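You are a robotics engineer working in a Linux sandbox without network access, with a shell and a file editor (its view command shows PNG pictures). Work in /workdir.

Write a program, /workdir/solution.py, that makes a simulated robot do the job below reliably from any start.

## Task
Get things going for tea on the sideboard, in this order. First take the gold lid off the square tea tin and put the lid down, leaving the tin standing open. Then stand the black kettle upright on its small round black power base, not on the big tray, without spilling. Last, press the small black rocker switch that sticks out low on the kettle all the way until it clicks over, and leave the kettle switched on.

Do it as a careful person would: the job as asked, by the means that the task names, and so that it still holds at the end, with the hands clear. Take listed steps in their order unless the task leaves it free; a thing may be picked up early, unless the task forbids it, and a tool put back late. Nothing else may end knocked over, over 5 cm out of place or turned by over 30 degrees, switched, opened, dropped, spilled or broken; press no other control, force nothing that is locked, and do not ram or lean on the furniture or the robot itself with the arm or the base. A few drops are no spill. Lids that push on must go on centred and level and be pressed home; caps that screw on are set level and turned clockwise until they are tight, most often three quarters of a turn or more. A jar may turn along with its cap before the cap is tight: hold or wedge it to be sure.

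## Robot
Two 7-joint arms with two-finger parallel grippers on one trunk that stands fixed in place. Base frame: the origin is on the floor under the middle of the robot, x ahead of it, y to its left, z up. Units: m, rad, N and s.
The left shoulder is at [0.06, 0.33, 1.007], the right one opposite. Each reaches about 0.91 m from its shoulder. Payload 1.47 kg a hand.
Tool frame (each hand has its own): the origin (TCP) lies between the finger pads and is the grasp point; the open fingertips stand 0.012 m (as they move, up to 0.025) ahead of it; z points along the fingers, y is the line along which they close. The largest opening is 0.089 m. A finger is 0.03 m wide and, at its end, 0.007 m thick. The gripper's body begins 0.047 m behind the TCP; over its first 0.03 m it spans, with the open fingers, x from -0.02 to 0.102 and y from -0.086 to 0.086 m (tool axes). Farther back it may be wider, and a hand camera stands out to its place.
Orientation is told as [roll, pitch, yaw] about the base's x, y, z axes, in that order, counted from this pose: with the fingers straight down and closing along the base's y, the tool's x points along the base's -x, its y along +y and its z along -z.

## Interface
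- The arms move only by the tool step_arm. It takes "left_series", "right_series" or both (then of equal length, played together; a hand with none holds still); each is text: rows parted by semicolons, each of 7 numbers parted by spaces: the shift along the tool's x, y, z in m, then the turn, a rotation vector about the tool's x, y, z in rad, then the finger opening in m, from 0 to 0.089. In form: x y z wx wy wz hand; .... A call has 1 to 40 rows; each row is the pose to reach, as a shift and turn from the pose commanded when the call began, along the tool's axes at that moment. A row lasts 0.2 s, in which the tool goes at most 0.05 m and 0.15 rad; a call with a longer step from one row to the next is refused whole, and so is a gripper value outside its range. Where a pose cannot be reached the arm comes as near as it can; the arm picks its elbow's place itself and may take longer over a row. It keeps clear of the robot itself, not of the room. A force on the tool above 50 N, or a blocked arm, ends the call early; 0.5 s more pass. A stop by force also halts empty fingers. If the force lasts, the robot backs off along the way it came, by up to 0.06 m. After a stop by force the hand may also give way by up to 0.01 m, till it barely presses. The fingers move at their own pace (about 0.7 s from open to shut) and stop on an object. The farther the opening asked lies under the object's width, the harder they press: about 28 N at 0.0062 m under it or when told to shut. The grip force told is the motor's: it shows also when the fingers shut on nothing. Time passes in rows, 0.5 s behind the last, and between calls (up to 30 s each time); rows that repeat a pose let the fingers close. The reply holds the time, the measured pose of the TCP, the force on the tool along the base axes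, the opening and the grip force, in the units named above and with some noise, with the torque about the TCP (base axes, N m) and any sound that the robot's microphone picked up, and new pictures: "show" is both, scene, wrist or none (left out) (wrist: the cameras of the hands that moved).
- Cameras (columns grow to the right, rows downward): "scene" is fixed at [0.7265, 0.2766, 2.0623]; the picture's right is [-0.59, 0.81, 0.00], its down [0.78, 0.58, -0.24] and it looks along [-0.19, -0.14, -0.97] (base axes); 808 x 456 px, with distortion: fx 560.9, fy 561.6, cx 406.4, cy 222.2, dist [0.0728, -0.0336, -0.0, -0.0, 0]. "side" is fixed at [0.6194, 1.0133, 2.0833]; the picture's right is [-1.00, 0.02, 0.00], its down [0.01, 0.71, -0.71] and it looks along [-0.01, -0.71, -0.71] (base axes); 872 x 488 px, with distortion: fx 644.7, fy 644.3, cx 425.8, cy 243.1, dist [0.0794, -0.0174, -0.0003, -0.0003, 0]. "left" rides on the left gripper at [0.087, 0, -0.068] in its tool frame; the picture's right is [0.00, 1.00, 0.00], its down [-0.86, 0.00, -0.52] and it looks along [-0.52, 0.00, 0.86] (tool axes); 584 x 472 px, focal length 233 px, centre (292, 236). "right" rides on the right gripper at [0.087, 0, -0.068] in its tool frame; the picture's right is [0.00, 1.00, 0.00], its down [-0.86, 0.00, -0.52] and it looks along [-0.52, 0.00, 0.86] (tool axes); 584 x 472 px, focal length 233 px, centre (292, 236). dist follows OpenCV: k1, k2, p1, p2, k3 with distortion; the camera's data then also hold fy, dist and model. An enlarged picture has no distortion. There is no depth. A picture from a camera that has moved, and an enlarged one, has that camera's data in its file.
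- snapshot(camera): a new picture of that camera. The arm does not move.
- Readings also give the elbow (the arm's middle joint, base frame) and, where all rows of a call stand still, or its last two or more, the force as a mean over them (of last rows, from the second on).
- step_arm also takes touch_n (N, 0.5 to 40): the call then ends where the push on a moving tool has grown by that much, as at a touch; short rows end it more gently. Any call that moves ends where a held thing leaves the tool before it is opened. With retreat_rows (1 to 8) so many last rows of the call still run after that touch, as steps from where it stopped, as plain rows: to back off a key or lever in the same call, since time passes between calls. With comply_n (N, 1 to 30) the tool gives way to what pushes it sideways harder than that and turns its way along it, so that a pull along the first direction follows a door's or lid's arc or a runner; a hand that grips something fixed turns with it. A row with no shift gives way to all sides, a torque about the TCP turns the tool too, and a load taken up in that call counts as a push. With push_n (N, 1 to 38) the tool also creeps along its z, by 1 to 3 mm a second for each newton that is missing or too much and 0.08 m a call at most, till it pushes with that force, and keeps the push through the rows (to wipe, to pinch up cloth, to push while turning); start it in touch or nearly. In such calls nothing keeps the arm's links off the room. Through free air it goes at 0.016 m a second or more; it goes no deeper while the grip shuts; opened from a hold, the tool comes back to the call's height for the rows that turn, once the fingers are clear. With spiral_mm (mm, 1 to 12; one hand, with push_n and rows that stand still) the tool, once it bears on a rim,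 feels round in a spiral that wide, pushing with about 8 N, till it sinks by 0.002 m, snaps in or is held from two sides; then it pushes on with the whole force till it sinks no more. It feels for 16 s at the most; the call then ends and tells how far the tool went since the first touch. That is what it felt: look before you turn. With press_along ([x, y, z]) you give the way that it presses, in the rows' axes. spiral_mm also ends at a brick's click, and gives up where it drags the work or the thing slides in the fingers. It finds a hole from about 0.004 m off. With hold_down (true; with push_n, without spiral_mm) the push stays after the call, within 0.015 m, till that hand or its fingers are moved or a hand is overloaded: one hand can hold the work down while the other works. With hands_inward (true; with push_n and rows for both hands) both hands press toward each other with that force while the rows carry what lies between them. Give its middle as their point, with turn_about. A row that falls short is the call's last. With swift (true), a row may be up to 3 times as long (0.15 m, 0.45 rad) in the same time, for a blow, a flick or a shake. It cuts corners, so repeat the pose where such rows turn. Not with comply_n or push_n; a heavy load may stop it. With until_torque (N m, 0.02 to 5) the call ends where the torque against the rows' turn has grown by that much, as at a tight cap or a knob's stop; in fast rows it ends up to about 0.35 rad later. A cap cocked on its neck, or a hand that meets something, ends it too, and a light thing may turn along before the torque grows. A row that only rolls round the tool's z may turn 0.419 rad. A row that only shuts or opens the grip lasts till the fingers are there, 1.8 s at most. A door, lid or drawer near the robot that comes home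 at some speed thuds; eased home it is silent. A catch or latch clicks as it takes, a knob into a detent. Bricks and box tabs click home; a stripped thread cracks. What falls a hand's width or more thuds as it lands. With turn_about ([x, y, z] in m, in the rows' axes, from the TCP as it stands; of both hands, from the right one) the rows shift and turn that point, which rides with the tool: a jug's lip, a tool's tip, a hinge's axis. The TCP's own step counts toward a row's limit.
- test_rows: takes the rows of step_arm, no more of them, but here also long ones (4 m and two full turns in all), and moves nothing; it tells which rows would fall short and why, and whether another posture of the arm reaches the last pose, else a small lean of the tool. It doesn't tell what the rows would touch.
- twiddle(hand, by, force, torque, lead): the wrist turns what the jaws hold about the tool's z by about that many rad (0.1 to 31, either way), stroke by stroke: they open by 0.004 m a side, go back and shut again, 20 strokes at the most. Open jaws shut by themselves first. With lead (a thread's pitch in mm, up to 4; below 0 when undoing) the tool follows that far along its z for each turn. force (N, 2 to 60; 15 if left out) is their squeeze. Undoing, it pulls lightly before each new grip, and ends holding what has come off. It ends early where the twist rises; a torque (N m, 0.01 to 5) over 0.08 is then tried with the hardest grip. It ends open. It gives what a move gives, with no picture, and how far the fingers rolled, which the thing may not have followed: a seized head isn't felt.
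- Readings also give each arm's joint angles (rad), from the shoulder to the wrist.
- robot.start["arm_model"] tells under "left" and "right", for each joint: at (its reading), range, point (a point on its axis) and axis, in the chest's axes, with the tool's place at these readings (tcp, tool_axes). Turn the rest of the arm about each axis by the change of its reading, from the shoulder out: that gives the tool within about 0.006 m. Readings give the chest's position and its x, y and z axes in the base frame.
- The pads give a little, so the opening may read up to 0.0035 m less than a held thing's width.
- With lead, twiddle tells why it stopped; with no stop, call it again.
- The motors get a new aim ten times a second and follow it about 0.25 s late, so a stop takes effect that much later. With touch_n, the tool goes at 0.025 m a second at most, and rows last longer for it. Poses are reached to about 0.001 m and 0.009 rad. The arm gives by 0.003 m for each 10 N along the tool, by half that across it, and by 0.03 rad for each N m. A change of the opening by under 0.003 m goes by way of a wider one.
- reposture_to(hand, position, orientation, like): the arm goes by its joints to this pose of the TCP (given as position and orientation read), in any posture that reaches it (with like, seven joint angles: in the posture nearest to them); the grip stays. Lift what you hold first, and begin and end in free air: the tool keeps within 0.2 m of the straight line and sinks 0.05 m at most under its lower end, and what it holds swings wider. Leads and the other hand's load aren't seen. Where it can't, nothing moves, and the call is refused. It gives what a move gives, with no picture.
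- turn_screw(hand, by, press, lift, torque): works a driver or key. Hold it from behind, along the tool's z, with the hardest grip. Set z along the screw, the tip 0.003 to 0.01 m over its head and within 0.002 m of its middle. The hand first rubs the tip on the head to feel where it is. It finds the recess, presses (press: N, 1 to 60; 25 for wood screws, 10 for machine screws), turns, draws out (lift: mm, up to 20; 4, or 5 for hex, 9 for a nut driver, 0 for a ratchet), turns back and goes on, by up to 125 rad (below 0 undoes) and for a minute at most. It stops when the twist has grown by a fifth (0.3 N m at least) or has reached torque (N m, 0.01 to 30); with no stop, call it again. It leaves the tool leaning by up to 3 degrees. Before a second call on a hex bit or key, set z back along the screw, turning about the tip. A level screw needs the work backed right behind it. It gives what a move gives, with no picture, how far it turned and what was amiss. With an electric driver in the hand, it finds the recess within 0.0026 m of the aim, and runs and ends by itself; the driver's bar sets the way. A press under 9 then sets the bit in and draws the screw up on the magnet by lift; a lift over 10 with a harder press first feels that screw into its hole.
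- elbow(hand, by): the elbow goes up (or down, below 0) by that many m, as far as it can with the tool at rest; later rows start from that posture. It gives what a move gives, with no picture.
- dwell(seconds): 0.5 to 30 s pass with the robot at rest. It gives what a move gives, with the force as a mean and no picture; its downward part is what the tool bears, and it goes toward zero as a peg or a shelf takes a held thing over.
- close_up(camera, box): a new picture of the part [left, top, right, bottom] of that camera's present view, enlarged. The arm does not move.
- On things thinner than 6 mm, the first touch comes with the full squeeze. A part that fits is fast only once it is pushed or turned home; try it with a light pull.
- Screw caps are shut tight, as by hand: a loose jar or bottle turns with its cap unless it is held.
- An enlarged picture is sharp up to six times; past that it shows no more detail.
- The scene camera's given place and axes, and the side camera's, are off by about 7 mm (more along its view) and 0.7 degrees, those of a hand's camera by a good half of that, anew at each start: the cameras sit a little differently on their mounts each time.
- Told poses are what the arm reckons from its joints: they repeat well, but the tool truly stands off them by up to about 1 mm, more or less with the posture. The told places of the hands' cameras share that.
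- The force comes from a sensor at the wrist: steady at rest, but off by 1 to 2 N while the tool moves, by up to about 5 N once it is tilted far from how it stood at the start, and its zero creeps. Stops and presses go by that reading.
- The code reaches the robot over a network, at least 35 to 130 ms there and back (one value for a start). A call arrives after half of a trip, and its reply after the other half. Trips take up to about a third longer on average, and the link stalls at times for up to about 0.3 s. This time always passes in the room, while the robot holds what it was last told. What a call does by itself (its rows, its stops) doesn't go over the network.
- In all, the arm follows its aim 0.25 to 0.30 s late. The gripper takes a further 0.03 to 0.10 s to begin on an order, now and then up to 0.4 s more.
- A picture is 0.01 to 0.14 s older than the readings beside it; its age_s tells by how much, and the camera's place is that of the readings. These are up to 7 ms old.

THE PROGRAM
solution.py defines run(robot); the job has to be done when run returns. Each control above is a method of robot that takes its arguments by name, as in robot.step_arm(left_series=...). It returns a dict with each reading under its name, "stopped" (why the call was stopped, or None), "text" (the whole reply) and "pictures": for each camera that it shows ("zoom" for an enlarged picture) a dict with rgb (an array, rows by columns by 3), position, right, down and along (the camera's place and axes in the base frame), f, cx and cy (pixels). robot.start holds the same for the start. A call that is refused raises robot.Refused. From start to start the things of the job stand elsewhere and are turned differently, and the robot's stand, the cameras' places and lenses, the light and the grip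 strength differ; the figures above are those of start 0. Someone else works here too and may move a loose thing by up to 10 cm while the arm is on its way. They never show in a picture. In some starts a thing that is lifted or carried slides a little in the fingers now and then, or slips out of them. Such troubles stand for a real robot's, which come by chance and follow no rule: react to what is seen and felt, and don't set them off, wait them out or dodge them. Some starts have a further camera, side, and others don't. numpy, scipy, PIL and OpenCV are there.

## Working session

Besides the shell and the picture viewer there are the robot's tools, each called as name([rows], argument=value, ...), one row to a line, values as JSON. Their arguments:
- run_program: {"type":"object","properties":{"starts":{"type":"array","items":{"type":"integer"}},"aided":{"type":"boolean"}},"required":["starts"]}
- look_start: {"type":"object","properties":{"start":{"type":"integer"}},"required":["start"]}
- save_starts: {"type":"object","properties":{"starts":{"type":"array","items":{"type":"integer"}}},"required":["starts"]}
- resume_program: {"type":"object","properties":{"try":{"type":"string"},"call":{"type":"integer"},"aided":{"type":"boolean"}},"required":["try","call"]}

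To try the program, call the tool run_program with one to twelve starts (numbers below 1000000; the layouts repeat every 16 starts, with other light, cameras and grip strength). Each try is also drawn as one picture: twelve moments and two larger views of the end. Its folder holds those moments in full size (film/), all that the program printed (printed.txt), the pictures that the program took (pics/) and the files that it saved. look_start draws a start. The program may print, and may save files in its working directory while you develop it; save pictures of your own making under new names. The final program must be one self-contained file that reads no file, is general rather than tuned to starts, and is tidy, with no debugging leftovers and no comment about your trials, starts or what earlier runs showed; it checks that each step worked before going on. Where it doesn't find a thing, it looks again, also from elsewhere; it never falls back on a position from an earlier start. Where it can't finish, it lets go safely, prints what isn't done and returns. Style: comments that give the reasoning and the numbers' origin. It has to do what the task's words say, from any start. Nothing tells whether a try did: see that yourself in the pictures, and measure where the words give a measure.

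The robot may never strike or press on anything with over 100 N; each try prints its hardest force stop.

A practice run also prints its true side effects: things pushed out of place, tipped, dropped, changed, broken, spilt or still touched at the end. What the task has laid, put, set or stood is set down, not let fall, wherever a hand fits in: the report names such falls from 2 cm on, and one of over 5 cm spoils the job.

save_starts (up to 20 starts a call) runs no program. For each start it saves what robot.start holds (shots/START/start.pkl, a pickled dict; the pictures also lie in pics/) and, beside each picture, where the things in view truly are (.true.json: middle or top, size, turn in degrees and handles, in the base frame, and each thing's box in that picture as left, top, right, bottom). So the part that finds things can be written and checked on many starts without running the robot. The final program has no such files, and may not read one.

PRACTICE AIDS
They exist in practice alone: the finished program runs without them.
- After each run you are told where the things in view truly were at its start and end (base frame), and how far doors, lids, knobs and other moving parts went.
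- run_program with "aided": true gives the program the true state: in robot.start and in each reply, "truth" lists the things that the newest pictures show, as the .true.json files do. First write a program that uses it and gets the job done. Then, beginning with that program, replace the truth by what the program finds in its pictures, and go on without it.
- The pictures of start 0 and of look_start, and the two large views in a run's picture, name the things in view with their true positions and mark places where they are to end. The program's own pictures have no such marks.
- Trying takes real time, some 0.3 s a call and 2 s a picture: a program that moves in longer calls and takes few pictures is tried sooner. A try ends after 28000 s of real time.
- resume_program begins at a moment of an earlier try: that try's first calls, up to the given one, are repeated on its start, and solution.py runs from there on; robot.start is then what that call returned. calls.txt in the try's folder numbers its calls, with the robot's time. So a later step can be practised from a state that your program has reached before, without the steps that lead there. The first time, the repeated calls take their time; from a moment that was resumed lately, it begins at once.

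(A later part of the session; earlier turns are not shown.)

run_program(starts=[0,1,4,7,9,11,12,14], aided=true)

```text
start 0: the program ran to its end; ended at 40 s after 21 calls; force stops 0; side effects: none; picture: runs/011_start0/film.png
truly, at the start (base frame, m): tea tin middle [0.793, 0.213, 0.896], turned 167.0 degrees; kettle middle [0.681, -0.034, 0.938], turned -82.0 degrees; kettle base middle [0.791, -0.296, 0.851], turned -149.0 degrees; kettle switch middle [0.589, -0.071, 0.862], turned to -0.0 degrees (shut 0.0, open 14.0); kettle lid middle [0.678, -0.007, 1.039], turned to -0.0 degrees (shut 0.0, open 82.0)
truly, at the end (base frame, m): tea tin middle [0.793, 0.213, 0.896], turned 167.0 degrees; kettle middle [0.681, -0.034, 0.938], turned -82.0 degrees; kettle base middle [0.791, -0.296, 0.851], turned -149.0 degrees; kettle switch middle [0.589, -0.071, 0.862], turned to -0.0 degrees (shut 0.0, open 14.0); kettle lid middle [0.678, -0.007, 1.039], turned to -0.0 degrees (shut 0.0, open 82.0); lid middle [0.922, 0.02, 0.993], turned -90.0 degrees; lid middle [0.793, 0.213, 0.947], turned 167.0 degrees; wooden stirrer middle [0.928, -0.09, 0.914], turned 180.0 degrees; wooden stirrer middle [0.935, -0.073, 0.914], turned 135.0 degrees; coffee jar middle [0.922, 0.02, 0.921], turned -90.0 degrees; wooden stirrer middle [0.935, -0.107, 0.914], turned -135.0 degrees; wooden stirrer middle [0.952, -0.066, 0.914], turned 90.0 degrees; wooden stirrer middle [0.952, -0.115, 0.914], turned -90.0 degrees; saucer middle [0.692, 0.44, 0.85], turned 180.0 degrees
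truly, parts that move: kettle switch turns from 0 (shut) to 14 (open) degrees: -0 at the start, -0 to -0 on the way, -0 at the end; kettle lid turns from 0 (shut) to 82 (open) degrees: -0 at the start, -0 to -0 on the way, -0 at the end

start 1: the program ran to its end; ended at 39 s after 21 calls; force stops 0; side effects: none; picture: runs/011_start1/film.png
truly, at the start (base frame, m): tea tin middle [0.682, 0.281, 0.896], turned -136.0 degrees; kettle middle [0.64, 0.037, 0.938], turned 143.0 degrees; kettle base middle [0.757, -0.306, 0.851], turned -90.0 degrees; kettle switch middle [0.679, 0.128, 0.862], turned to -0.0 degrees (shut 0.0, open 14.0); kettle lid middle [0.662, 0.019, 1.039], turned to -0.0 degrees (shut 0.0, open 82.0)
truly, at the end (base frame, m): tea tin middle [0.682, 0.281, 0.896], turned -136.0 degrees; kettle middle [0.64, 0.037, 0.938], turned 143.0 degrees; kettle base middle [0.757, -0.306, 0.851], turned -90.0 degrees; kettle switch middle [0.679, 0.128, 0.862], turned to -0.0 degrees (shut 0.0, open 14.0); kettle lid middle [0.662, 0.019, 1.039], turned to -0.0 degrees (shut 0.0, open 82.0); lid middle [0.872, 0.07, 0.993], turned -90.0 degrees; wooden stirrer middle [0.878, -0.04, 0.914], turned 180.0 degrees; wooden stirrer middle [0.885, -0.057, 0.914], turned -135.0 degrees; wooden stirrer middle [0.885, -0.023, 0.914], turned 135.0 degrees; wooden stirrer middle [0.902, -0.064, 0.914], turned -90.0 degrees; wooden stirrer middle [0.902, -0.016, 0.914], turned 90.0 degrees; coffee jar middle [0.872, 0.07, 0.921], turned -90.0 degrees; saucer middle [0.642, 0.49, 0.85], turned 180.0 degrees; wooden stirrer middle [0.919, -0.057, 0.914], turned -45.0 degrees; wooden stirrer middle [0.919, -0.023, 0.914], turned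 45.0 degrees; lid middle [0.682, 0.281, 0.947], turned -136.0 degrees
truly, parts that move: kettle switch turns from 0 (shut) to 14 (open) degrees: -0 at the start, -0 to -0 on the way, -0 at the end; kettle lid turns from 0 (shut) to 82 (open) degrees: -0 at the start, -0 to -0 on the way, -0 at the end; top sideboard drawer slides from 0 (shut) to 348 (open) mm: 0 at the start, 0 to 0 on the way, 0 at the end

start 4: the program ran to its end; ended at 42 s after 23 calls; force stops 0; side effects: none; picture: runs/011_start4/film.png
truly, at the start (base frame, m): tea tin middle [0.629, 0.122, 0.896], turned -88.0 degrees; kettle middle [0.628, -0.041, 0.938], turned -178.0 degrees; kettle base middle [0.784, -0.353, 0.851], turned -100.0 degrees; kettle switch middle [0.6, 0.054, 0.862], turned to -0.0 degrees (shut 0.0, open 14.0); kettle lid middle [0.656, -0.041, 1.039], turned to -0.0 degrees (shut 0.0, open 82.0); lid middle [0.629, 0.122, 0.947], turned -88.0 degrees
truly, at the end (base frame, m): tea tin middle [0.629, 0.122, 0.896], turned -88.0 degrees; kettle middle [0.628, -0.041, 0.938], turned -178.0 degrees; kettle base middle [0.784, -0.353, 0.851], turned -100.0 degrees; kettle switch middle [0.6, 0.054, 0.862], turned to -0.0 degrees (shut 0.0, open 14.0); kettle lid middle [0.656, -0.041, 1.039], turned to -0.0 degrees (shut 0.0, open 82.0); lid middle [0.629, 0.122, 0.947], turned -88.0 degrees; lid middle [0.872, 0.02, 0.993], turned -90.0 degrees; coffee jar middle [0.872, 0.02, 0.921], turned -90.0 degrees; wooden stirrer middle [0.878, -0.09, 0.914], turned 180.0 degrees; wooden stirrer middle [0.885, -0.073, 0.914], turned 135.0 degrees; wooden stirrer middle [0.885, -0.107, 0.914], turned -135.0 degrees; wooden stirrer middle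 [0.902, -0.066, 0.914], turned 90.0 degrees; wooden stirrer middle [0.902, -0.114, 0.914], turned -90.0 degrees; wooden stirrer middle [0.919, -0.073, 0.914], turned 45.0 degrees; stirrer pot middle [0.902, -0.09, 0.885], turned 180.0 degrees; wooden stirrer middle [0.919, -0.107, 0.914], turned -45.0 degrees
truly, parts that move: kettle switch turns from 0 (shut) to 14 (open) degrees: -0 at the start, -0 to -0 on the way, -0 at the end; kettle lid turns from 0 (shut) to 82 (open) degrees: -0 at the start, -0 to -0 on the way, -0 at the end

start 7: the program ran to its end; ended at 40 s after 21 calls; force stops 0; side effects: none; picture: runs/011_start7/film.png
truly, at the start (base frame, m): tea tin middle [0.58, 0.306, 0.896], turned -31.0 degrees; kettle middle [0.663, 0.014, 0.938], turned 108.0 degrees; kettle base middle [0.764, -0.363, 0.851], turned -107.0 degrees; kettle switch middle [0.748, 0.066, 0.862], turned to -0.0 degrees (shut 0.0, open 14.0); lid middle [0.58, 0.306, 0.947], turned -31.0 degrees; kettle lid middle [0.671, -0.013, 1.039], turned to -0.0 degrees (shut 0.0, open 82.0)
truly, at the end (base frame, m): tea tin middle [0.58, 0.306, 0.896], turned -31.0 degrees; kettle middle [0.663, 0.014, 0.938], turned 108.0 degrees; kettle base middle [0.764, -0.363, 0.851], turned -107.0 degrees; kettle switch middle [0.748, 0.066, 0.862], turned to -0.0 degrees (shut 0.0, open 14.0); kettle lid middle [0.671, -0.013, 1.039], turned to -0.0 degrees (shut 0.0, open 82.0); lid middle [0.872, 0.02, 0.993], turned -90.0 degrees; lid middle [0.58, 0.306, 0.947], turned -31.0 degrees; wooden stirrer middle [0.878, -0.09, 0.914], turned 180.0 degrees; wooden stirrer middle [0.885, -0.073, 0.914], turned 135.0 degrees; wooden stirrer middle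 [0.885, -0.107, 0.914], turned -135.0 degrees; coffee jar middle [0.872, 0.02, 0.921], turned -90.0 degrees; wooden stirrer middle [0.902, -0.066, 0.914], turned 90.0 degrees; wooden stirrer middle [0.902, -0.114, 0.914], turned -90.0 degrees; wooden stirrer middle [0.919, -0.073, 0.914], turned 45.0 degrees; wooden stirrer middle [0.919, -0.107, 0.914], turned -45.0 degrees; saucer middle [0.642, 0.44, 0.85], turned 180.0 degrees
truly, parts that move: kettle switch turns from 0 (shut) to 14 (open) degrees: -0 at the start, -0 to -0 on the way, -0 at the end; kettle lid turns from 0 (shut) to 82 (open) degrees: -0 at the start, -0 to -0 on the way, -0 at the end; top sideboard drawer slides from 0 (shut) to 348 (open) mm: 0 at the start, 0 to 0 on the way, 0 at the end

start 9: the program ran to its end; ended at 39 s after 21 calls; force stops 0; side effects: none; picture: runs/011_start9/film.png
truly, at the start (base frame, m): tea tin middle [0.651, 0.258, 0.896], turned 159.0 degrees; kettle middle [0.623, 0.017, 0.938], turned -75.0 degrees; kettle base middle [0.791, -0.291, 0.851], turned -171.0 degrees; kettle switch middle [0.537, -0.031, 0.862], turned to -0.0 degrees (shut 0.0, open 14.0); kettle lid middle [0.616, 0.045, 1.039], turned to -0.0 degrees (shut 0.0, open 82.0)
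truly, at the end (base frame, m): tea tin middle [0.651, 0.258, 0.896], turned 159.0 degrees; kettle middle [0.623, 0.017, 0.938], turned -75.0 degrees; kettle base middle [0.791, -0.291, 0.851], turned -171.0 degrees; kettle switch middle [0.537, -0.031, 0.862], turned to -0.0 degrees (shut 0.0, open 14.0); kettle lid middle [0.616, 0.045, 1.039], turned to -0.0 degrees (shut 0.0, open 82.0); lid middle [0.872, 0.02, 0.993], turned -90.0 degrees; wooden stirrer middle [0.878, -0.09, 0.914], turned 180.0 degrees; wooden stirrer middle [0.885, -0.073, 0.914], turned 135.0 degrees; wooden stirrer middle [0.885, -0.107, 0.914], turned -135.0 degrees; coffee jar middle [0.872, 0.02, 0.921], turned -90.0 degrees; lid middle [0.651, 0.258, 0.947], turned 159.0 degrees; wooden stirrer middle [0.902, -0.066, 0.914], turned 90.0 degrees; wooden stirrer middle [0.902, -0.114, 0.914], turned -90.0 degrees; wooden stirrer middle [0.919, -0.073, 0.914], turned 45.0 degrees; wooden stirrer middle [0.919, -0.107, 0.914], turned -45.0 degrees; saucer middle [0.642, 0.44, 0.85], turned 180.0 degrees
truly, parts that move: kettle switch turns from 0 (shut) to 14 (open) degrees: -0 at the start, -0 to -0 on the way, -0 at the end; kettle lid turns from 0 (shut) to 82 (open) degrees: -0 at the start, -0 to -0 on the way, -0 at the end; top sideboard drawer slides from 0 (shut) to 348 (open) mm: 0 at the start, 0 to 0 on the way, 0 at the end

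start 11: the program ran to its end; ended at 39 s after 21 calls; force stops 0; side effects: none; picture: runs/011_start11/film.png
truly, at the start (base frame, m): tea tin middle [0.577, 0.201, 0.896], turned -82.0 degrees; kettle middle [0.646, 0.025, 0.938], turned 14.0 degrees; kettle base middle [0.85, -0.311, 0.851], turned 115.0 degrees; kettle switch middle [0.694, -0.063, 0.862], turned to -0.0 degrees (shut 0.0, open 14.0); kettle lid middle [0.619, 0.018, 1.039], turned to -0.0 degrees (shut 0.0, open 82.0); lid middle [0.577, 0.201, 0.947], turned -82.0 degrees
truly, at the end (base frame, m): tea tin middle [0.577, 0.201, 0.896], turned -82.0 degrees; kettle middle [0.646, 0.025, 0.938], turned 14.0 degrees; kettle base middle [0.85, -0.311, 0.851], turned 115.0 degrees; kettle switch middle [0.694, -0.063, 0.862], turned to -0.0 degrees (shut 0.0, open 14.0); kettle lid middle [0.619, 0.018, 1.039], turned to -0.0 degrees (shut 0.0, open 82.0); lid middle [0.872, 0.02, 0.993], turned -90.0 degrees; lid middle [0.577, 0.201, 0.947], turned -82.0 degrees; wooden stirrer middle [0.878, -0.09, 0.914], turned 180.0 degrees; wooden stirrer middle [0.885, -0.073, 0.914], turned 135.0 degrees; wooden stirrer middle [0.885, -0.107, 0.914], turned -135.0 degrees; coffee jar middle [0.872, 0.02, 0.921], turned -90.0 degrees; wooden stirrer middle [0.902, -0.066, 0.914], turned 90.0 degrees; wooden stirrer middle [0.902, -0.114, 0.914], turned -90.0 degrees; wooden stirrer middle [0.919, -0.073, 0.914], turned 45.0 degrees; wooden stirrer middle [0.919, -0.107, 0.914], turned -45.0 degrees; saucer middle [0.642, 0.44, 0.85], turned 180.0 degrees
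truly, parts that move: kettle switch turns from 0 (shut) to 14 (open) degrees: -0 at the start, -0 to -0 on the way, -0 at the end; kettle lid turns from 0 (shut) to 82 (open) degrees: -0 at the start, -0 to -0 on the way, -0 at the end; top sideboard drawer slides from 0 (shut) to 348 (open) mm: 0 at the start, 0 to 0 on the way, 0 at the end

start 12: the program ran to its end; ended at 40 s after 21 calls; force stops 0; side effects: none; picture: runs/011_start12/film.png
truly, at the start (base frame, m): tea tin middle [0.578, 0.209, 0.896], turned 132.0 degrees; kettle middle [0.681, -0.005, 0.938], turned -5.0 degrees; kettle base middle [0.791, -0.291, 0.851], turned -19.0 degrees; kettle switch middle [0.697, -0.103, 0.862], turned to -0.0 degrees (shut 0.0, open 14.0); lid middle [0.578, 0.209, 0.947], turned 132.0 degrees; kettle lid middle [0.653, -0.002, 1.039], turned to -0.0 degrees (shut 0.0, open 82.0)
truly, at the end (base frame, m): tea tin middle [0.578, 0.209, 0.896], turned 132.0 degrees; kettle middle [0.681, -0.005, 0.938], turned -5.0 degrees; kettle base middle [0.791, -0.291, 0.851], turned -19.0 degrees; kettle switch middle [0.697, -0.103, 0.862], turned to -0.0 degrees (shut 0.0, open 14.0); kettle lid middle [0.653, -0.002, 1.039], turned to -0.0 degrees (shut 0.0, open 82.0); lid middle [0.872, 0.02, 0.993], turned -90.0 degrees; lid middle [0.578, 0.209, 0.947], turned 132.0 degrees; wooden stirrer middle [0.878, -0.09, 0.914], turned 180.0 degrees; wooden stirrer middle [0.885, -0.073, 0.914], turned 135.0 degrees; wooden stirrer middle [0.885, -0.107, 0.914], turned -135.0 degrees; coffee jar middle [0.872, 0.02, 0.921], turned -90.0 degrees; wooden stirrer middle [0.902, -0.066, 0.914], turned 90.0 degrees; wooden stirrer middle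 [0.902, -0.114, 0.914], turned -90.0 degrees; wooden stirrer middle [0.919, -0.073, 0.914], turned 45.0 degrees; wooden stirrer middle [0.919, -0.107, 0.914], turned -45.0 degrees; saucer middle [0.642, 0.44, 0.85], turned 180.0 degrees
truly, parts that move: kettle switch turns from 0 (shut) to 14 (open) degrees: -0 at the start, -0 to -0 on the way, -0 at the end; kettle lid turns from 0 (shut) to 82 (open) degrees: -0 at the start, -0 to -0 on the way, -0 at the end; top sideboard drawer slides from 0 (shut) to 348 (open) mm: 0 at the start, 0 to 0 on the way, 0 at the end

start 14: the program ran to its end; ended at 45 s after 23 calls; force stops 0; side effects: none; picture: runs/011_start14/film.png
truly, at the start (base frame, m): tea tin middle [0.755, 0.282, 0.896], turned -3.0 degrees; kettle middle [0.582, -0.142, 0.938], turned -87.0 degrees; kettle base middle [0.792, -0.241, 0.851], turned 4.0 degrees; kettle switch middle [0.487, -0.17, 0.862], turned to -0.0 degrees (shut 0.0, open 14.0); kettle lid middle [0.582, -0.114, 1.039], turned to -0.0 degrees (shut 0.0, open 82.0); saucer middle [0.642, 0.49, 0.85], turned 180.0 degrees
truly, at the end (base frame, m): tea tin middle [0.755, 0.282, 0.896], turned -3.0 degrees; kettle middle [0.582, -0.142, 0.938], turned -87.0 degrees; kettle base middle [0.792, -0.241, 0.851], turned 4.0 degrees; kettle switch middle [0.487, -0.17, 0.862], turned to -0.0 degrees (shut 0.0, open 14.0); kettle lid middle [0.582, -0.114, 1.039], turned to -0.0 degrees (shut 0.0, open 82.0); kettle base cord middle [0.888, -0.218, 0.87]; wooden stirrer middle [0.885, -0.057, 0.914], turned -135.0 degrees; wooden stirrer middle [0.878, -0.04, 0.914], turned 180.0 degrees; wooden stirrer middle [0.902, -0.064, 0.914],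 turned -90.0 degrees; wooden stirrer middle [0.885, -0.023, 0.914], turned 135.0 degrees; wooden stirrer middle [0.919, -0.057, 0.914], turned -45.0 degrees; wooden stirrer middle [0.902, -0.016, 0.914], turned 90.0 degrees; lid middle [0.872, 0.07, 0.993], turned -90.0 degrees; stirrer pot middle [0.902, -0.04, 0.885], turned 180.0 degrees; wooden stirrer middle [0.926, -0.04, 0.914], turned 0.0 degrees; wooden stirrer middle [0.919, -0.023, 0.914], turned 45.0 degrees
truly, parts that move: kettle switch turns from 0 (shut) to 14 (open) degrees: -0 at the start, -0 to -0 on the way, -0 at the end; kettle lid turns from 0 (shut) to 82 (open) degrees: -0 at the start, -0 to -0 on the way, -0 at the end
```

```bash
cd /workdir; ls; ls dev runs; cat dev/p1.py
```

```text
dev
pics
runs
shots
solution.py
start0
dev:
a.jpg
b.jpg
d1.py
e1.py
e2.py
e3.py
e4.py
e5.py
e6.py
e7.py
e8.py
lib0.py
m0.jpg
m1.jpg
mont.py
p1.py
pr.sh
summ.py
tools.py

runs:
002_start0
003_start8
004_start8
005_start10
005_start11
006_start10
007_start10
007_start26
007_start8
008_start10
009_start10
009_start11
010_start11
011_start0
011_start1
011_start11
011_start12
011_start14
011_start4
011_start7
011_start9
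"""Gets tea going: opens the tea tin, stands the kettle on its base, switches it on.

Things are found by fitting the outlines of their shapes to the pictures of the hand
cameras, whose mounts are measured first.  Every step looks again right before it grips,
and checks its result by sight, by the grip's width and by the force at the wrist.

Poses are 4 x 4 matrices in the base frame; units are m, rad and N.
"""
import itertools

import cv2
import numpy as np
from scipy import ndimage
from scipy.optimize import least_squares
from scipy.spatial import cKDTree
from scipy.spatial.transform import Rotation

TOP = 0.840             # height of the sideboard's top
OPEN = 0.089            # the grippers' largest opening


class Setback(Exception):
    """A step did not work out; the text says what was seen or felt."""


# ------------------------------------------------------------------------------ poses

def shift(x=0.0, y=0.0, z=0.0):
    pose = np.eye(4)
    pose[:3, 3] = x, y, z
    return pose


def turn(x=0.0, y=0.0, z=0.0):
    """The turn by this rotation vector."""
    pose = np.eye(4)
    pose[:3, :3] = cv2.Rodrigues(np.array([x, y, z], float))[0]
    return pose


def standing(x, y, z, yaw=0.0):
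    return shift(x, y, z) @ turn(z=yaw)


def tool(x, y, z, heading, lean):
    """The tool with its fingers leaning from straight down towards the heading.

    The camera is on the far, upper side.  That keeps it off the sideboard and the last
    joint in the middle of its range; at a lean of 0.55 it looks straight down.
    """
    return standing(x, y, z, heading) @ turn(y=-lean) @ turn(x=np.pi)


def apply(pose, points):
    return np.asarray(points) @ pose[:3, :3].T + pose[:3, 3]


def yaw_of(pose):
    return np.arctan2(pose[1, 0], pose[0, 0])


def tilt_of(pose):
    return np.arccos(np.clip(pose[2, 2], -1, 1))


def wrapped(angle, period=2 * np.pi):
    return (angle + period / 2) % period - period / 2


def apart(a, b):
    """The level distance between two poses."""
    return np.linalg.norm(a[:2, 3] - b[:2, 3])


def difference(a, b):
    """The shift and the rotation vector that lead from a to b, in a's axes."""
    step = np.linalg.inv(a) @ b
    return step[:3, 3], Rotation.from_matrix(step[:3, :3]).as_rotvec()


def line(a, b, pace):
    """Poses on the straight way from a to b, at most pace m and 3 * pace rad apart.

    The factor is that of a row's limits, 0.05 m and 0.15 rad.
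    """
    move, spin = difference(a, b)
    count = int(max(np.linalg.norm(move), np.linalg.norm(spin) / 3) / pace) + 1
    return [a @ shift(*move * part) @ turn(*spin * part)
            for part in np.arange(1, count + 1) / count]
```

```bash
cd /workdir; cat dev/lib0.py; cat dev/tools.py; cat dev/d1.py; cat dev/mont.py; cat dev/pr.sh
```

```text
import numpy as np, cv2, pickle, json
np.set_printoptions(precision=4,suppress=True,linewidth=200)
from scipy.spatial.transform import Rotation as Rot
R0=np.diag([-1.,1,-1])
def ori2R(o): return Rot.from_euler('xyz',o).as_matrix()@R0
def R2ori(R): return Rot.from_matrix(R@R0).as_euler('xyz')
def Rz(a): return Rot.from_euler('z',a).as_matrix()
def Ry(a): return Rot.from_euler('y',a).as_matrix()
def Rx(a): return Rot.from_euler('x',a).as_matrix()
def tool(head,lean=0.,roll=0.):
    "fingers lean from straight down towards the heading; roll 0 has the camera behind/below"
    return Rz(head)@Ry(-lean)@R0@Rz(roll)
VERB=[1]
class Arm:
    def __init__(s,robot,side):
        s.robot=robot;s.side=side;s.take(robot.start);s.sync();s.open=min(0.089,robot.start[side+'_gripper_width']+0.0002)
        if robot.start[side+'_finger_force']>5: s.open=0
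    def take(s,r):
        s.r=r;s.p=np.array(r[s.side+'_position']);s.R=ori2R(r[s.side+'_orientation']);s.F=np.array(r[s.side+'_wrist_force']);s.M=np.array(r[s.side+'_moment']);s.w=r[s.side+'_gripper_width'];s.q=np.array(r[s.side+'_joint angles'])
    def sync(s): s.cp=s.p.copy();s.cR=s.R.copy()
    def row(s,p,R,o):
        return ' '.join('%.5f'%v for v in [*(s.cR.T@(p-s.cp)),*Rot.from_matrix(s.cR.T@R).as_rotvec(),o])
    def go(s,p=None,R=None,o=None,step=0.04,turn=0.13,hold=0,tag='',**kw):
        p=s.cp if p is None else np.array(p,float);R=s.cR if R is None else R
        if o is not None:s.open=o
        rv=Rot.from_matrix(s.cR.T@R).as_rotvec()
        n=max(1,int(np.ceil(max(np.linalg.norm(p-s.cp)/step,np.linalg.norm(rv)/turn))))
        P=[(s.cp+(p-s.cp)*i/n,s.cR@Rot.from_rotvec(rv*i/n).as_matrix()) for i in range(1,n+1)]
        P+=[P[-1]]*hold
        for k in range(0,len(P),40):
            c=P[k:k+40]
            r=s.robot.step_arm(**{s.side+'_series':'; '.join(s.row(a,b,s.open) for a,b in c)},**kw)
            s.take(r);s.cp,s.cR=c[-1]
            if r['stopped'] or np.linalg.norm(s.cp-s.p)>0.015: s.sync();break
        if VERB[0] or tag or r['stopped'] or 'heard' in r:print(tag,s.side,'t',r['clock'],'p',s.p,'err',np.round((s.p-p)*1000,1),'F',s.F,'M',s.M,'w',s.w,r[s.side+'_finger_force'],(r['stopped'] or '')[:80],{k:v for k,v in r.items() if k not in s.robot.start and k!='truth' and 'allow' not in k and 'mean' not in k and 'stopped' not in k})
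        return r
    def repost(s,p,R,like=None):
        kw={} if like is None else {'like':list(map(float,like))}
        r=s.robot.reposture_to(hand=s.side,position=list(map(float,p)),orientation=list(map(float,R2ori(R))),**kw);s.take(r);s.sync();print('repost',s.p,s.q,r['clock'],r['stopped']);return r
def truth(r): return {t['name']:t for t in r['truth']}
def proj(pic,P):
    d=np.atleast_2d(P)-pic['position'];z=d@pic['along']
    return np.c_[pic['cx']+pic['f']*(d@pic['right'])/z,pic['cy']+pic['f']*(d@pic['down'])/z]
def zoom(robot,cam,pic,P,rad):
    u=proj(pic,P)[0];h=rad*pic['f']/((np.array(P)-pic['position'])@pic['along'])
    H,W=pic['rgb'].shape[:2]
    box=[int(max(0,u[0]-h)),int(max(0,u[1]-h)),int(min(W,u[0]+h)),int(min(H,u[1]+h))]
    r=robot.close_up(camera=cam,box=box);z=r['pictures']['zoom'];print('zoom',cam,box,{k:(v if k!='rgb' else v.shape) for k,v in z.items()});return r
def skew(a): return np.array([[0,-a[2],a[1]],[a[2],0,-a[0]],[-a[1],a[0],0]])
class Kin:
    def __init__(s,start,side):
        m=start['arm_model'][side];c=np.array(start['chest position'])
        s.at=np.array(m['at']);s.rng=np.array(m['range']);s.pt=np.array(m['point'])+c;s.ax=np.array(m['axis']);s.ax/=np.linalg.norm(s.ax,axis=1)[:,None]
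        s.tcp=np.array(m['tcp'])+c;s.R=Rot.from_matrix(np.array(m['tool_axes']).T).as_matrix();s.K=[skew(a) for a in s.ax];s.K2=[k@k for k in s.K]
    def fk(s,q):
        R=np.eye(3);t=np.zeros(3);P=np.zeros((7,3));A=np.zeros((7,3))
        for i in range(7):
            P[i]=R@s.pt[i]+t;A[i]=R@s.ax[i];d=q[i]-s.at[i]
            R=R@(np.eye(3)+np.sin(d)*s.K[i]+(1-np.cos(d))*s.K2[i]);t=P[i]-R@s.pt[i]
        return R@s.tcp+t,R@s.R,P,A
    def ik(s,p,R,q,it=60):
        q=np.array(q,float)
        for k in range(it):
            a,B,P,A=s.fk(q);e=np.r_[p-a,0.3*Rot.from_matrix(R@B.T).as_rotvec(),-0.01*q[2]]
            J=np.vstack([np.cross(A,a-P).T,0.3*A.T,[0,0,0.01,0,0,0,0]])
            d=np.linalg.solve(J.T@J+1e-4*np.eye(7),J.T@e);d*=min(1,0.4/max(1e-9,abs(d).max()))
            q=np.clip(q+d,s.rng[:,0]+0.03,s.rng[:,1]-0.03)
            if abs(d).max()<1e-3:break
        return q,np.linalg.norm(e[:6])
    def sols(s,p,R):
        out=[];az=np.arctan2(p[1]-s.pt[0][1],p[0]-s.pt[0][0])*s.ax[0][2]
        for q5,q6 in[(0,1),(0,-1),(1.5,1),(-1.5,1),(2.8,1),(-2.8,1)]:
            for q7 in(-2,0,2):
                q,e=s.ik(np.array(p),R,[az,0,0,1.5,q5,q6,q7])
                if e<1e-3 and not any(abs(q-o).max()<0.1 for o in out):out.append(q)
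        return sorted(out,key=lambda q:q[4]**2+q[6]**2*0.5+4*q[2]**2)
def show(r,*names):
    for t in r.get('truth',[]):
        if t['name'] in names and not(t['name']=='lid' and t['size'][2]>0.022): print('    T',t['name'],t['centre'],t.get('yaw'),t.get('tilt'),t.get('foot_top_z'),t.get('now'),t.get('handles'))

def kpose(r):
    T=truth(r);y=np.radians(T['kettle']['yaw']);a=np.array([np.cos(y),np.sin(y),0]);o=np.array(T['kettle']['centre'])-0.031*a;o[2]=0.84;return o,y,a
def ktrue(r):
    T=truth(r);M=[];W=[]
    c,s=np.cos(-np.pi/3),np.sin(-np.pi/3)
    for n,k,m in[('kettle','centre',[0.0313,0,0.098]),('kettle','handles',[0.125,0,0.113]),('kettle switch','pivot',[0.072*c,0.072*s,0.022]),('kettle lid','pivot',[0.0615,0,0.199]),('kettle lid','handles',[-0.013,0,0.222])]:
        if n in T:M.append(m);W.append(np.ravel(T[n][k]))
    M=np.array(M);W=np.array(W);R=Rot.align_vectors(W-W.mean(0),M-M.mean(0))[0].as_matrix()
    return W.mean(0)-R@M.mean(0),R
import json,cv2,numpy as np,pickle,glob
def load(f):
    p=json.load(open(f.replace('.png','.json')))
    for k in('position','right','down','along'):p[k]=np.array(p[k])
    p['rgb']=cv2.imread(f)[...,::-1].copy();return p
def start(i): return pickle.load(open(f'/workdir/shots/{i}/start.pkl','rb'))
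def truth(i):
    T={}
    for f in glob.glob(f'/workdir/shots/{i}/pics/*.true.json'):
        for t in json.load(open(f))['things']: T[t['name']]=t
    return T
def proj(p,P):
    d=np.asarray(P,float)-p['position'];z=d@p['along'];x=d@p['right']/z;y=d@p['down']/z
    if p.get('dist') is not None:
        k1,k2,p1,p2,k3=p['dist'];r=x*x+y*y;s=1+k1*r+k2*r*r+k3*r**3
        x,y=x*s+2*p1*x*y+p2*(r+2*x*x),y*s+p1*(r+2*y*y)+2*p2*x*y
    return np.stack([p['cx']+p['f']*x,p['cy']+p.get('fy',p['f'])*y],-1)
def ray(p,u):
    K=np.array([[p['f'],0,p['cx']],[0,p.get('fy',p['f']),p['cy']],[0,0,1]])
    x=cv2.undistortPoints(np.array(u,float).reshape(-1,1,2),K,np.array(p.get('dist',np.zeros(5)),float)).reshape(-1,2)
    d=x[:,:1]*p['right']+x[:,1:]*p['down']+p['along'];return d/np.linalg.norm(d,axis=1)[:,None]
def onz(p,u,z):
    d=ray(p,u);return p['position']+d*((z-p['position'][2])/d[:,2:])
def tri(obs):
    A=np.zeros((3,3));b=np.zeros(3)
    for p,u in obs:
        d=ray(p,u)[0];M=np.eye(3)-np.outer(d,d);A+=M;b+=M@p['position']
    return np.linalg.solve(A,b)
def plane(p,o,a,b,ra,rb,res,grid=0.01,gamma=0.6):
    A,B=np.meshgrid(np.arange(ra[0],ra[1],res),np.arange(rb[1],rb[0],-res))
    u=proj(p,np.array(o)+A[...,None]*np.array(a)+B[...,None]*np.array(b)).astype(np.float32)-0.5
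    im=cv2.remap(p['rgb'][...,::-1].copy(),u[...,0],u[...,1],cv2.INTER_CUBIC);im=(255*(im/255.)**gamma).astype(np.uint8)
    if grid:
        ov=im.copy()
        for i in range(int(np.ceil(ra[0]/grid)),int(ra[1]/grid)+1):
            x=int(round((i*grid-ra[0])/res));cv2.line(ov,(x,0),(x,9999),(0,255,0),1)
            if i%2==0:cv2.putText(im,'%g'%round(i*grid*100,1),(x,12),0,0.4,(0,255,255),1)
        for i in range(int(np.ceil(rb[0]/grid)),int(rb[1]/grid)+1):
            y=int(round((rb[1]-i*grid)/res));cv2.line(ov,(0,y),(9999,y),(0,255,0),1)
            if i%2==0:cv2.putText(im,'%g'%round(i*grid*100,1),(0,y),0,0.4,(0,255,255),1)
        im=cv2.addWeighted(im,0.8,ov,0.2,0)
    return im
def run(robot):
    VERB[0]=0
    L=Arm(robot,'left');A=Arm(robot,'right');KL=Kin(robot.start,'left');KR=Kin(robot.start,'right')
    D=[]
    def rec(arm,name,r):
        D.append(dict(name=name,side=arm.side,pic=r['pictures'][arm.side],p=arm.p,R=arm.R,w=arm.w,truth=r['truth'],t=r['clock']))
    def rp(arm,K,p,R):
        arm.repost(p,R,K.sols(np.array(p),R)[0])
    T=truth(robot.start)
    for arm,K,views in[(L,KL,[(0.50,0.30,1.16,0,1.1),(0.62,0.45,1.17,-0.9,0.6),(0.66,0.25,1.2,0,0.45),(0.60,0.08,1.17,0.7,0.6)]),(A,KR,[(0.50,-0.25,1.16,0,1.1),(0.62,-0.40,1.17,0.9,0.6),(0.66,-0.2,1.2,0,0.45),(0.59,-0.07,1.17,-0.6,0.6)])]:
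        for i,v in enumerate(views):
            rp(arm,K,v[:3],tool(v[3],v[4],np.pi));r=arm.go(show='wrist');rec(arm,'survey',r)
        if arm is L:
            T.update(truth(r));tin=np.array(T['tea tin']['centre']);h=np.radians((T['tea tin']['yaw']+45)%90-45)
            R=tool(h,0.0 if np.hypot(tin[0]-0.06,tin[1]-0.33)<0.62 else 0.45,np.pi)
            L.go([tin[0],tin[1],1.13],R);r=L.go([tin[0],tin[1],1.08],R,show='wrist');rec(L,'tin_high',r)
            if np.allclose(truth(r)['tea tin']['centre'],tin,atol=0.003):
                r=L.go([tin[0],tin[1],0.99],R,show='wrist');rec(L,'tin_low',r);L.go(L.cp+[0,0,0.14])
            L.go([0.42,0.5,1.2],tool(0,0.4,np.pi))
    o,y,a=kpose(r);R=tool(y+np.pi,0.5,np.pi);p=o+0.092*a+[0,0,0.32]
    if KR.sols(p,R):
        rp(A,KR,p,R);r=A.go(p-[0,0,0.08],R,o=0.05,show='wrist');rec(A,'handle',r)
    pickle.dump(D,open('data.pkl','wb'))
import sys,cv2,numpy as np
out=sys.argv[1];n=int(sys.argv[2]);fs=sys.argv[3:]
ims=[cv2.imread(f) for f in fs]
h,w=ims[0].shape[:2]
def fit(im):
    s=min(h/im.shape[0],w/im.shape[1]);im=cv2.resize(im,None,fx=s,fy=s,interpolation=cv2.INTER_AREA)[:h,:w];o=np.zeros((h,w,3),np.uint8);o[:im.shape[0],:im.shape[1]]=im;return (255*(o/255.)**0.65).astype(np.uint8)
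ims=[fit(i) for i in ims]
while len(ims)%n: ims.append(ims[0]*0)
cv2.imwrite(out,np.vstack([np.hstack(ims[i:i+n]) for i in range(0,len(ims),n)]))
#!/bin/bash
grep -v '^zoom' /workdir/runs/$1*/printed.txt | sed -E "s/\"(left|right) joints allow[^]]*\],? ?//g; s/ rot \[[^]]*\]//; s/ q \[[^]]*\]//; s/_mean force//g; s/  +/ /g; s/'stops so far[^N]*N'//" | cut -c1-${2:-230}
```

```bash
cd /workdir; ls runs/011_start0 runs/011_start0/pics; python3 dev/mont.py dev/a.jpg 4 $(ls runs/011_start11/pics/*.png | grep -v 000_)
```

```text
runs/011_start0:
calls.txt
data.pkl
film
film.png
pics
printed.txt
solution.py

runs/011_start0/pics:
000_left.json
000_left.png
000_right.json
000_right.png
000_scene.json
000_scene.png
000_side.json
000_side.png
002_left.json
002_left.png
005_left.json
005_left.png
007_left.json
007_left.png
010_left.json
010_left.png
012_left.json
012_left.png
013_left.json
013_left.png
019_right.json
019_right.png
021_right.json
021_right.png
024_right.json
024_right.png
026_right.json
026_right.png
```

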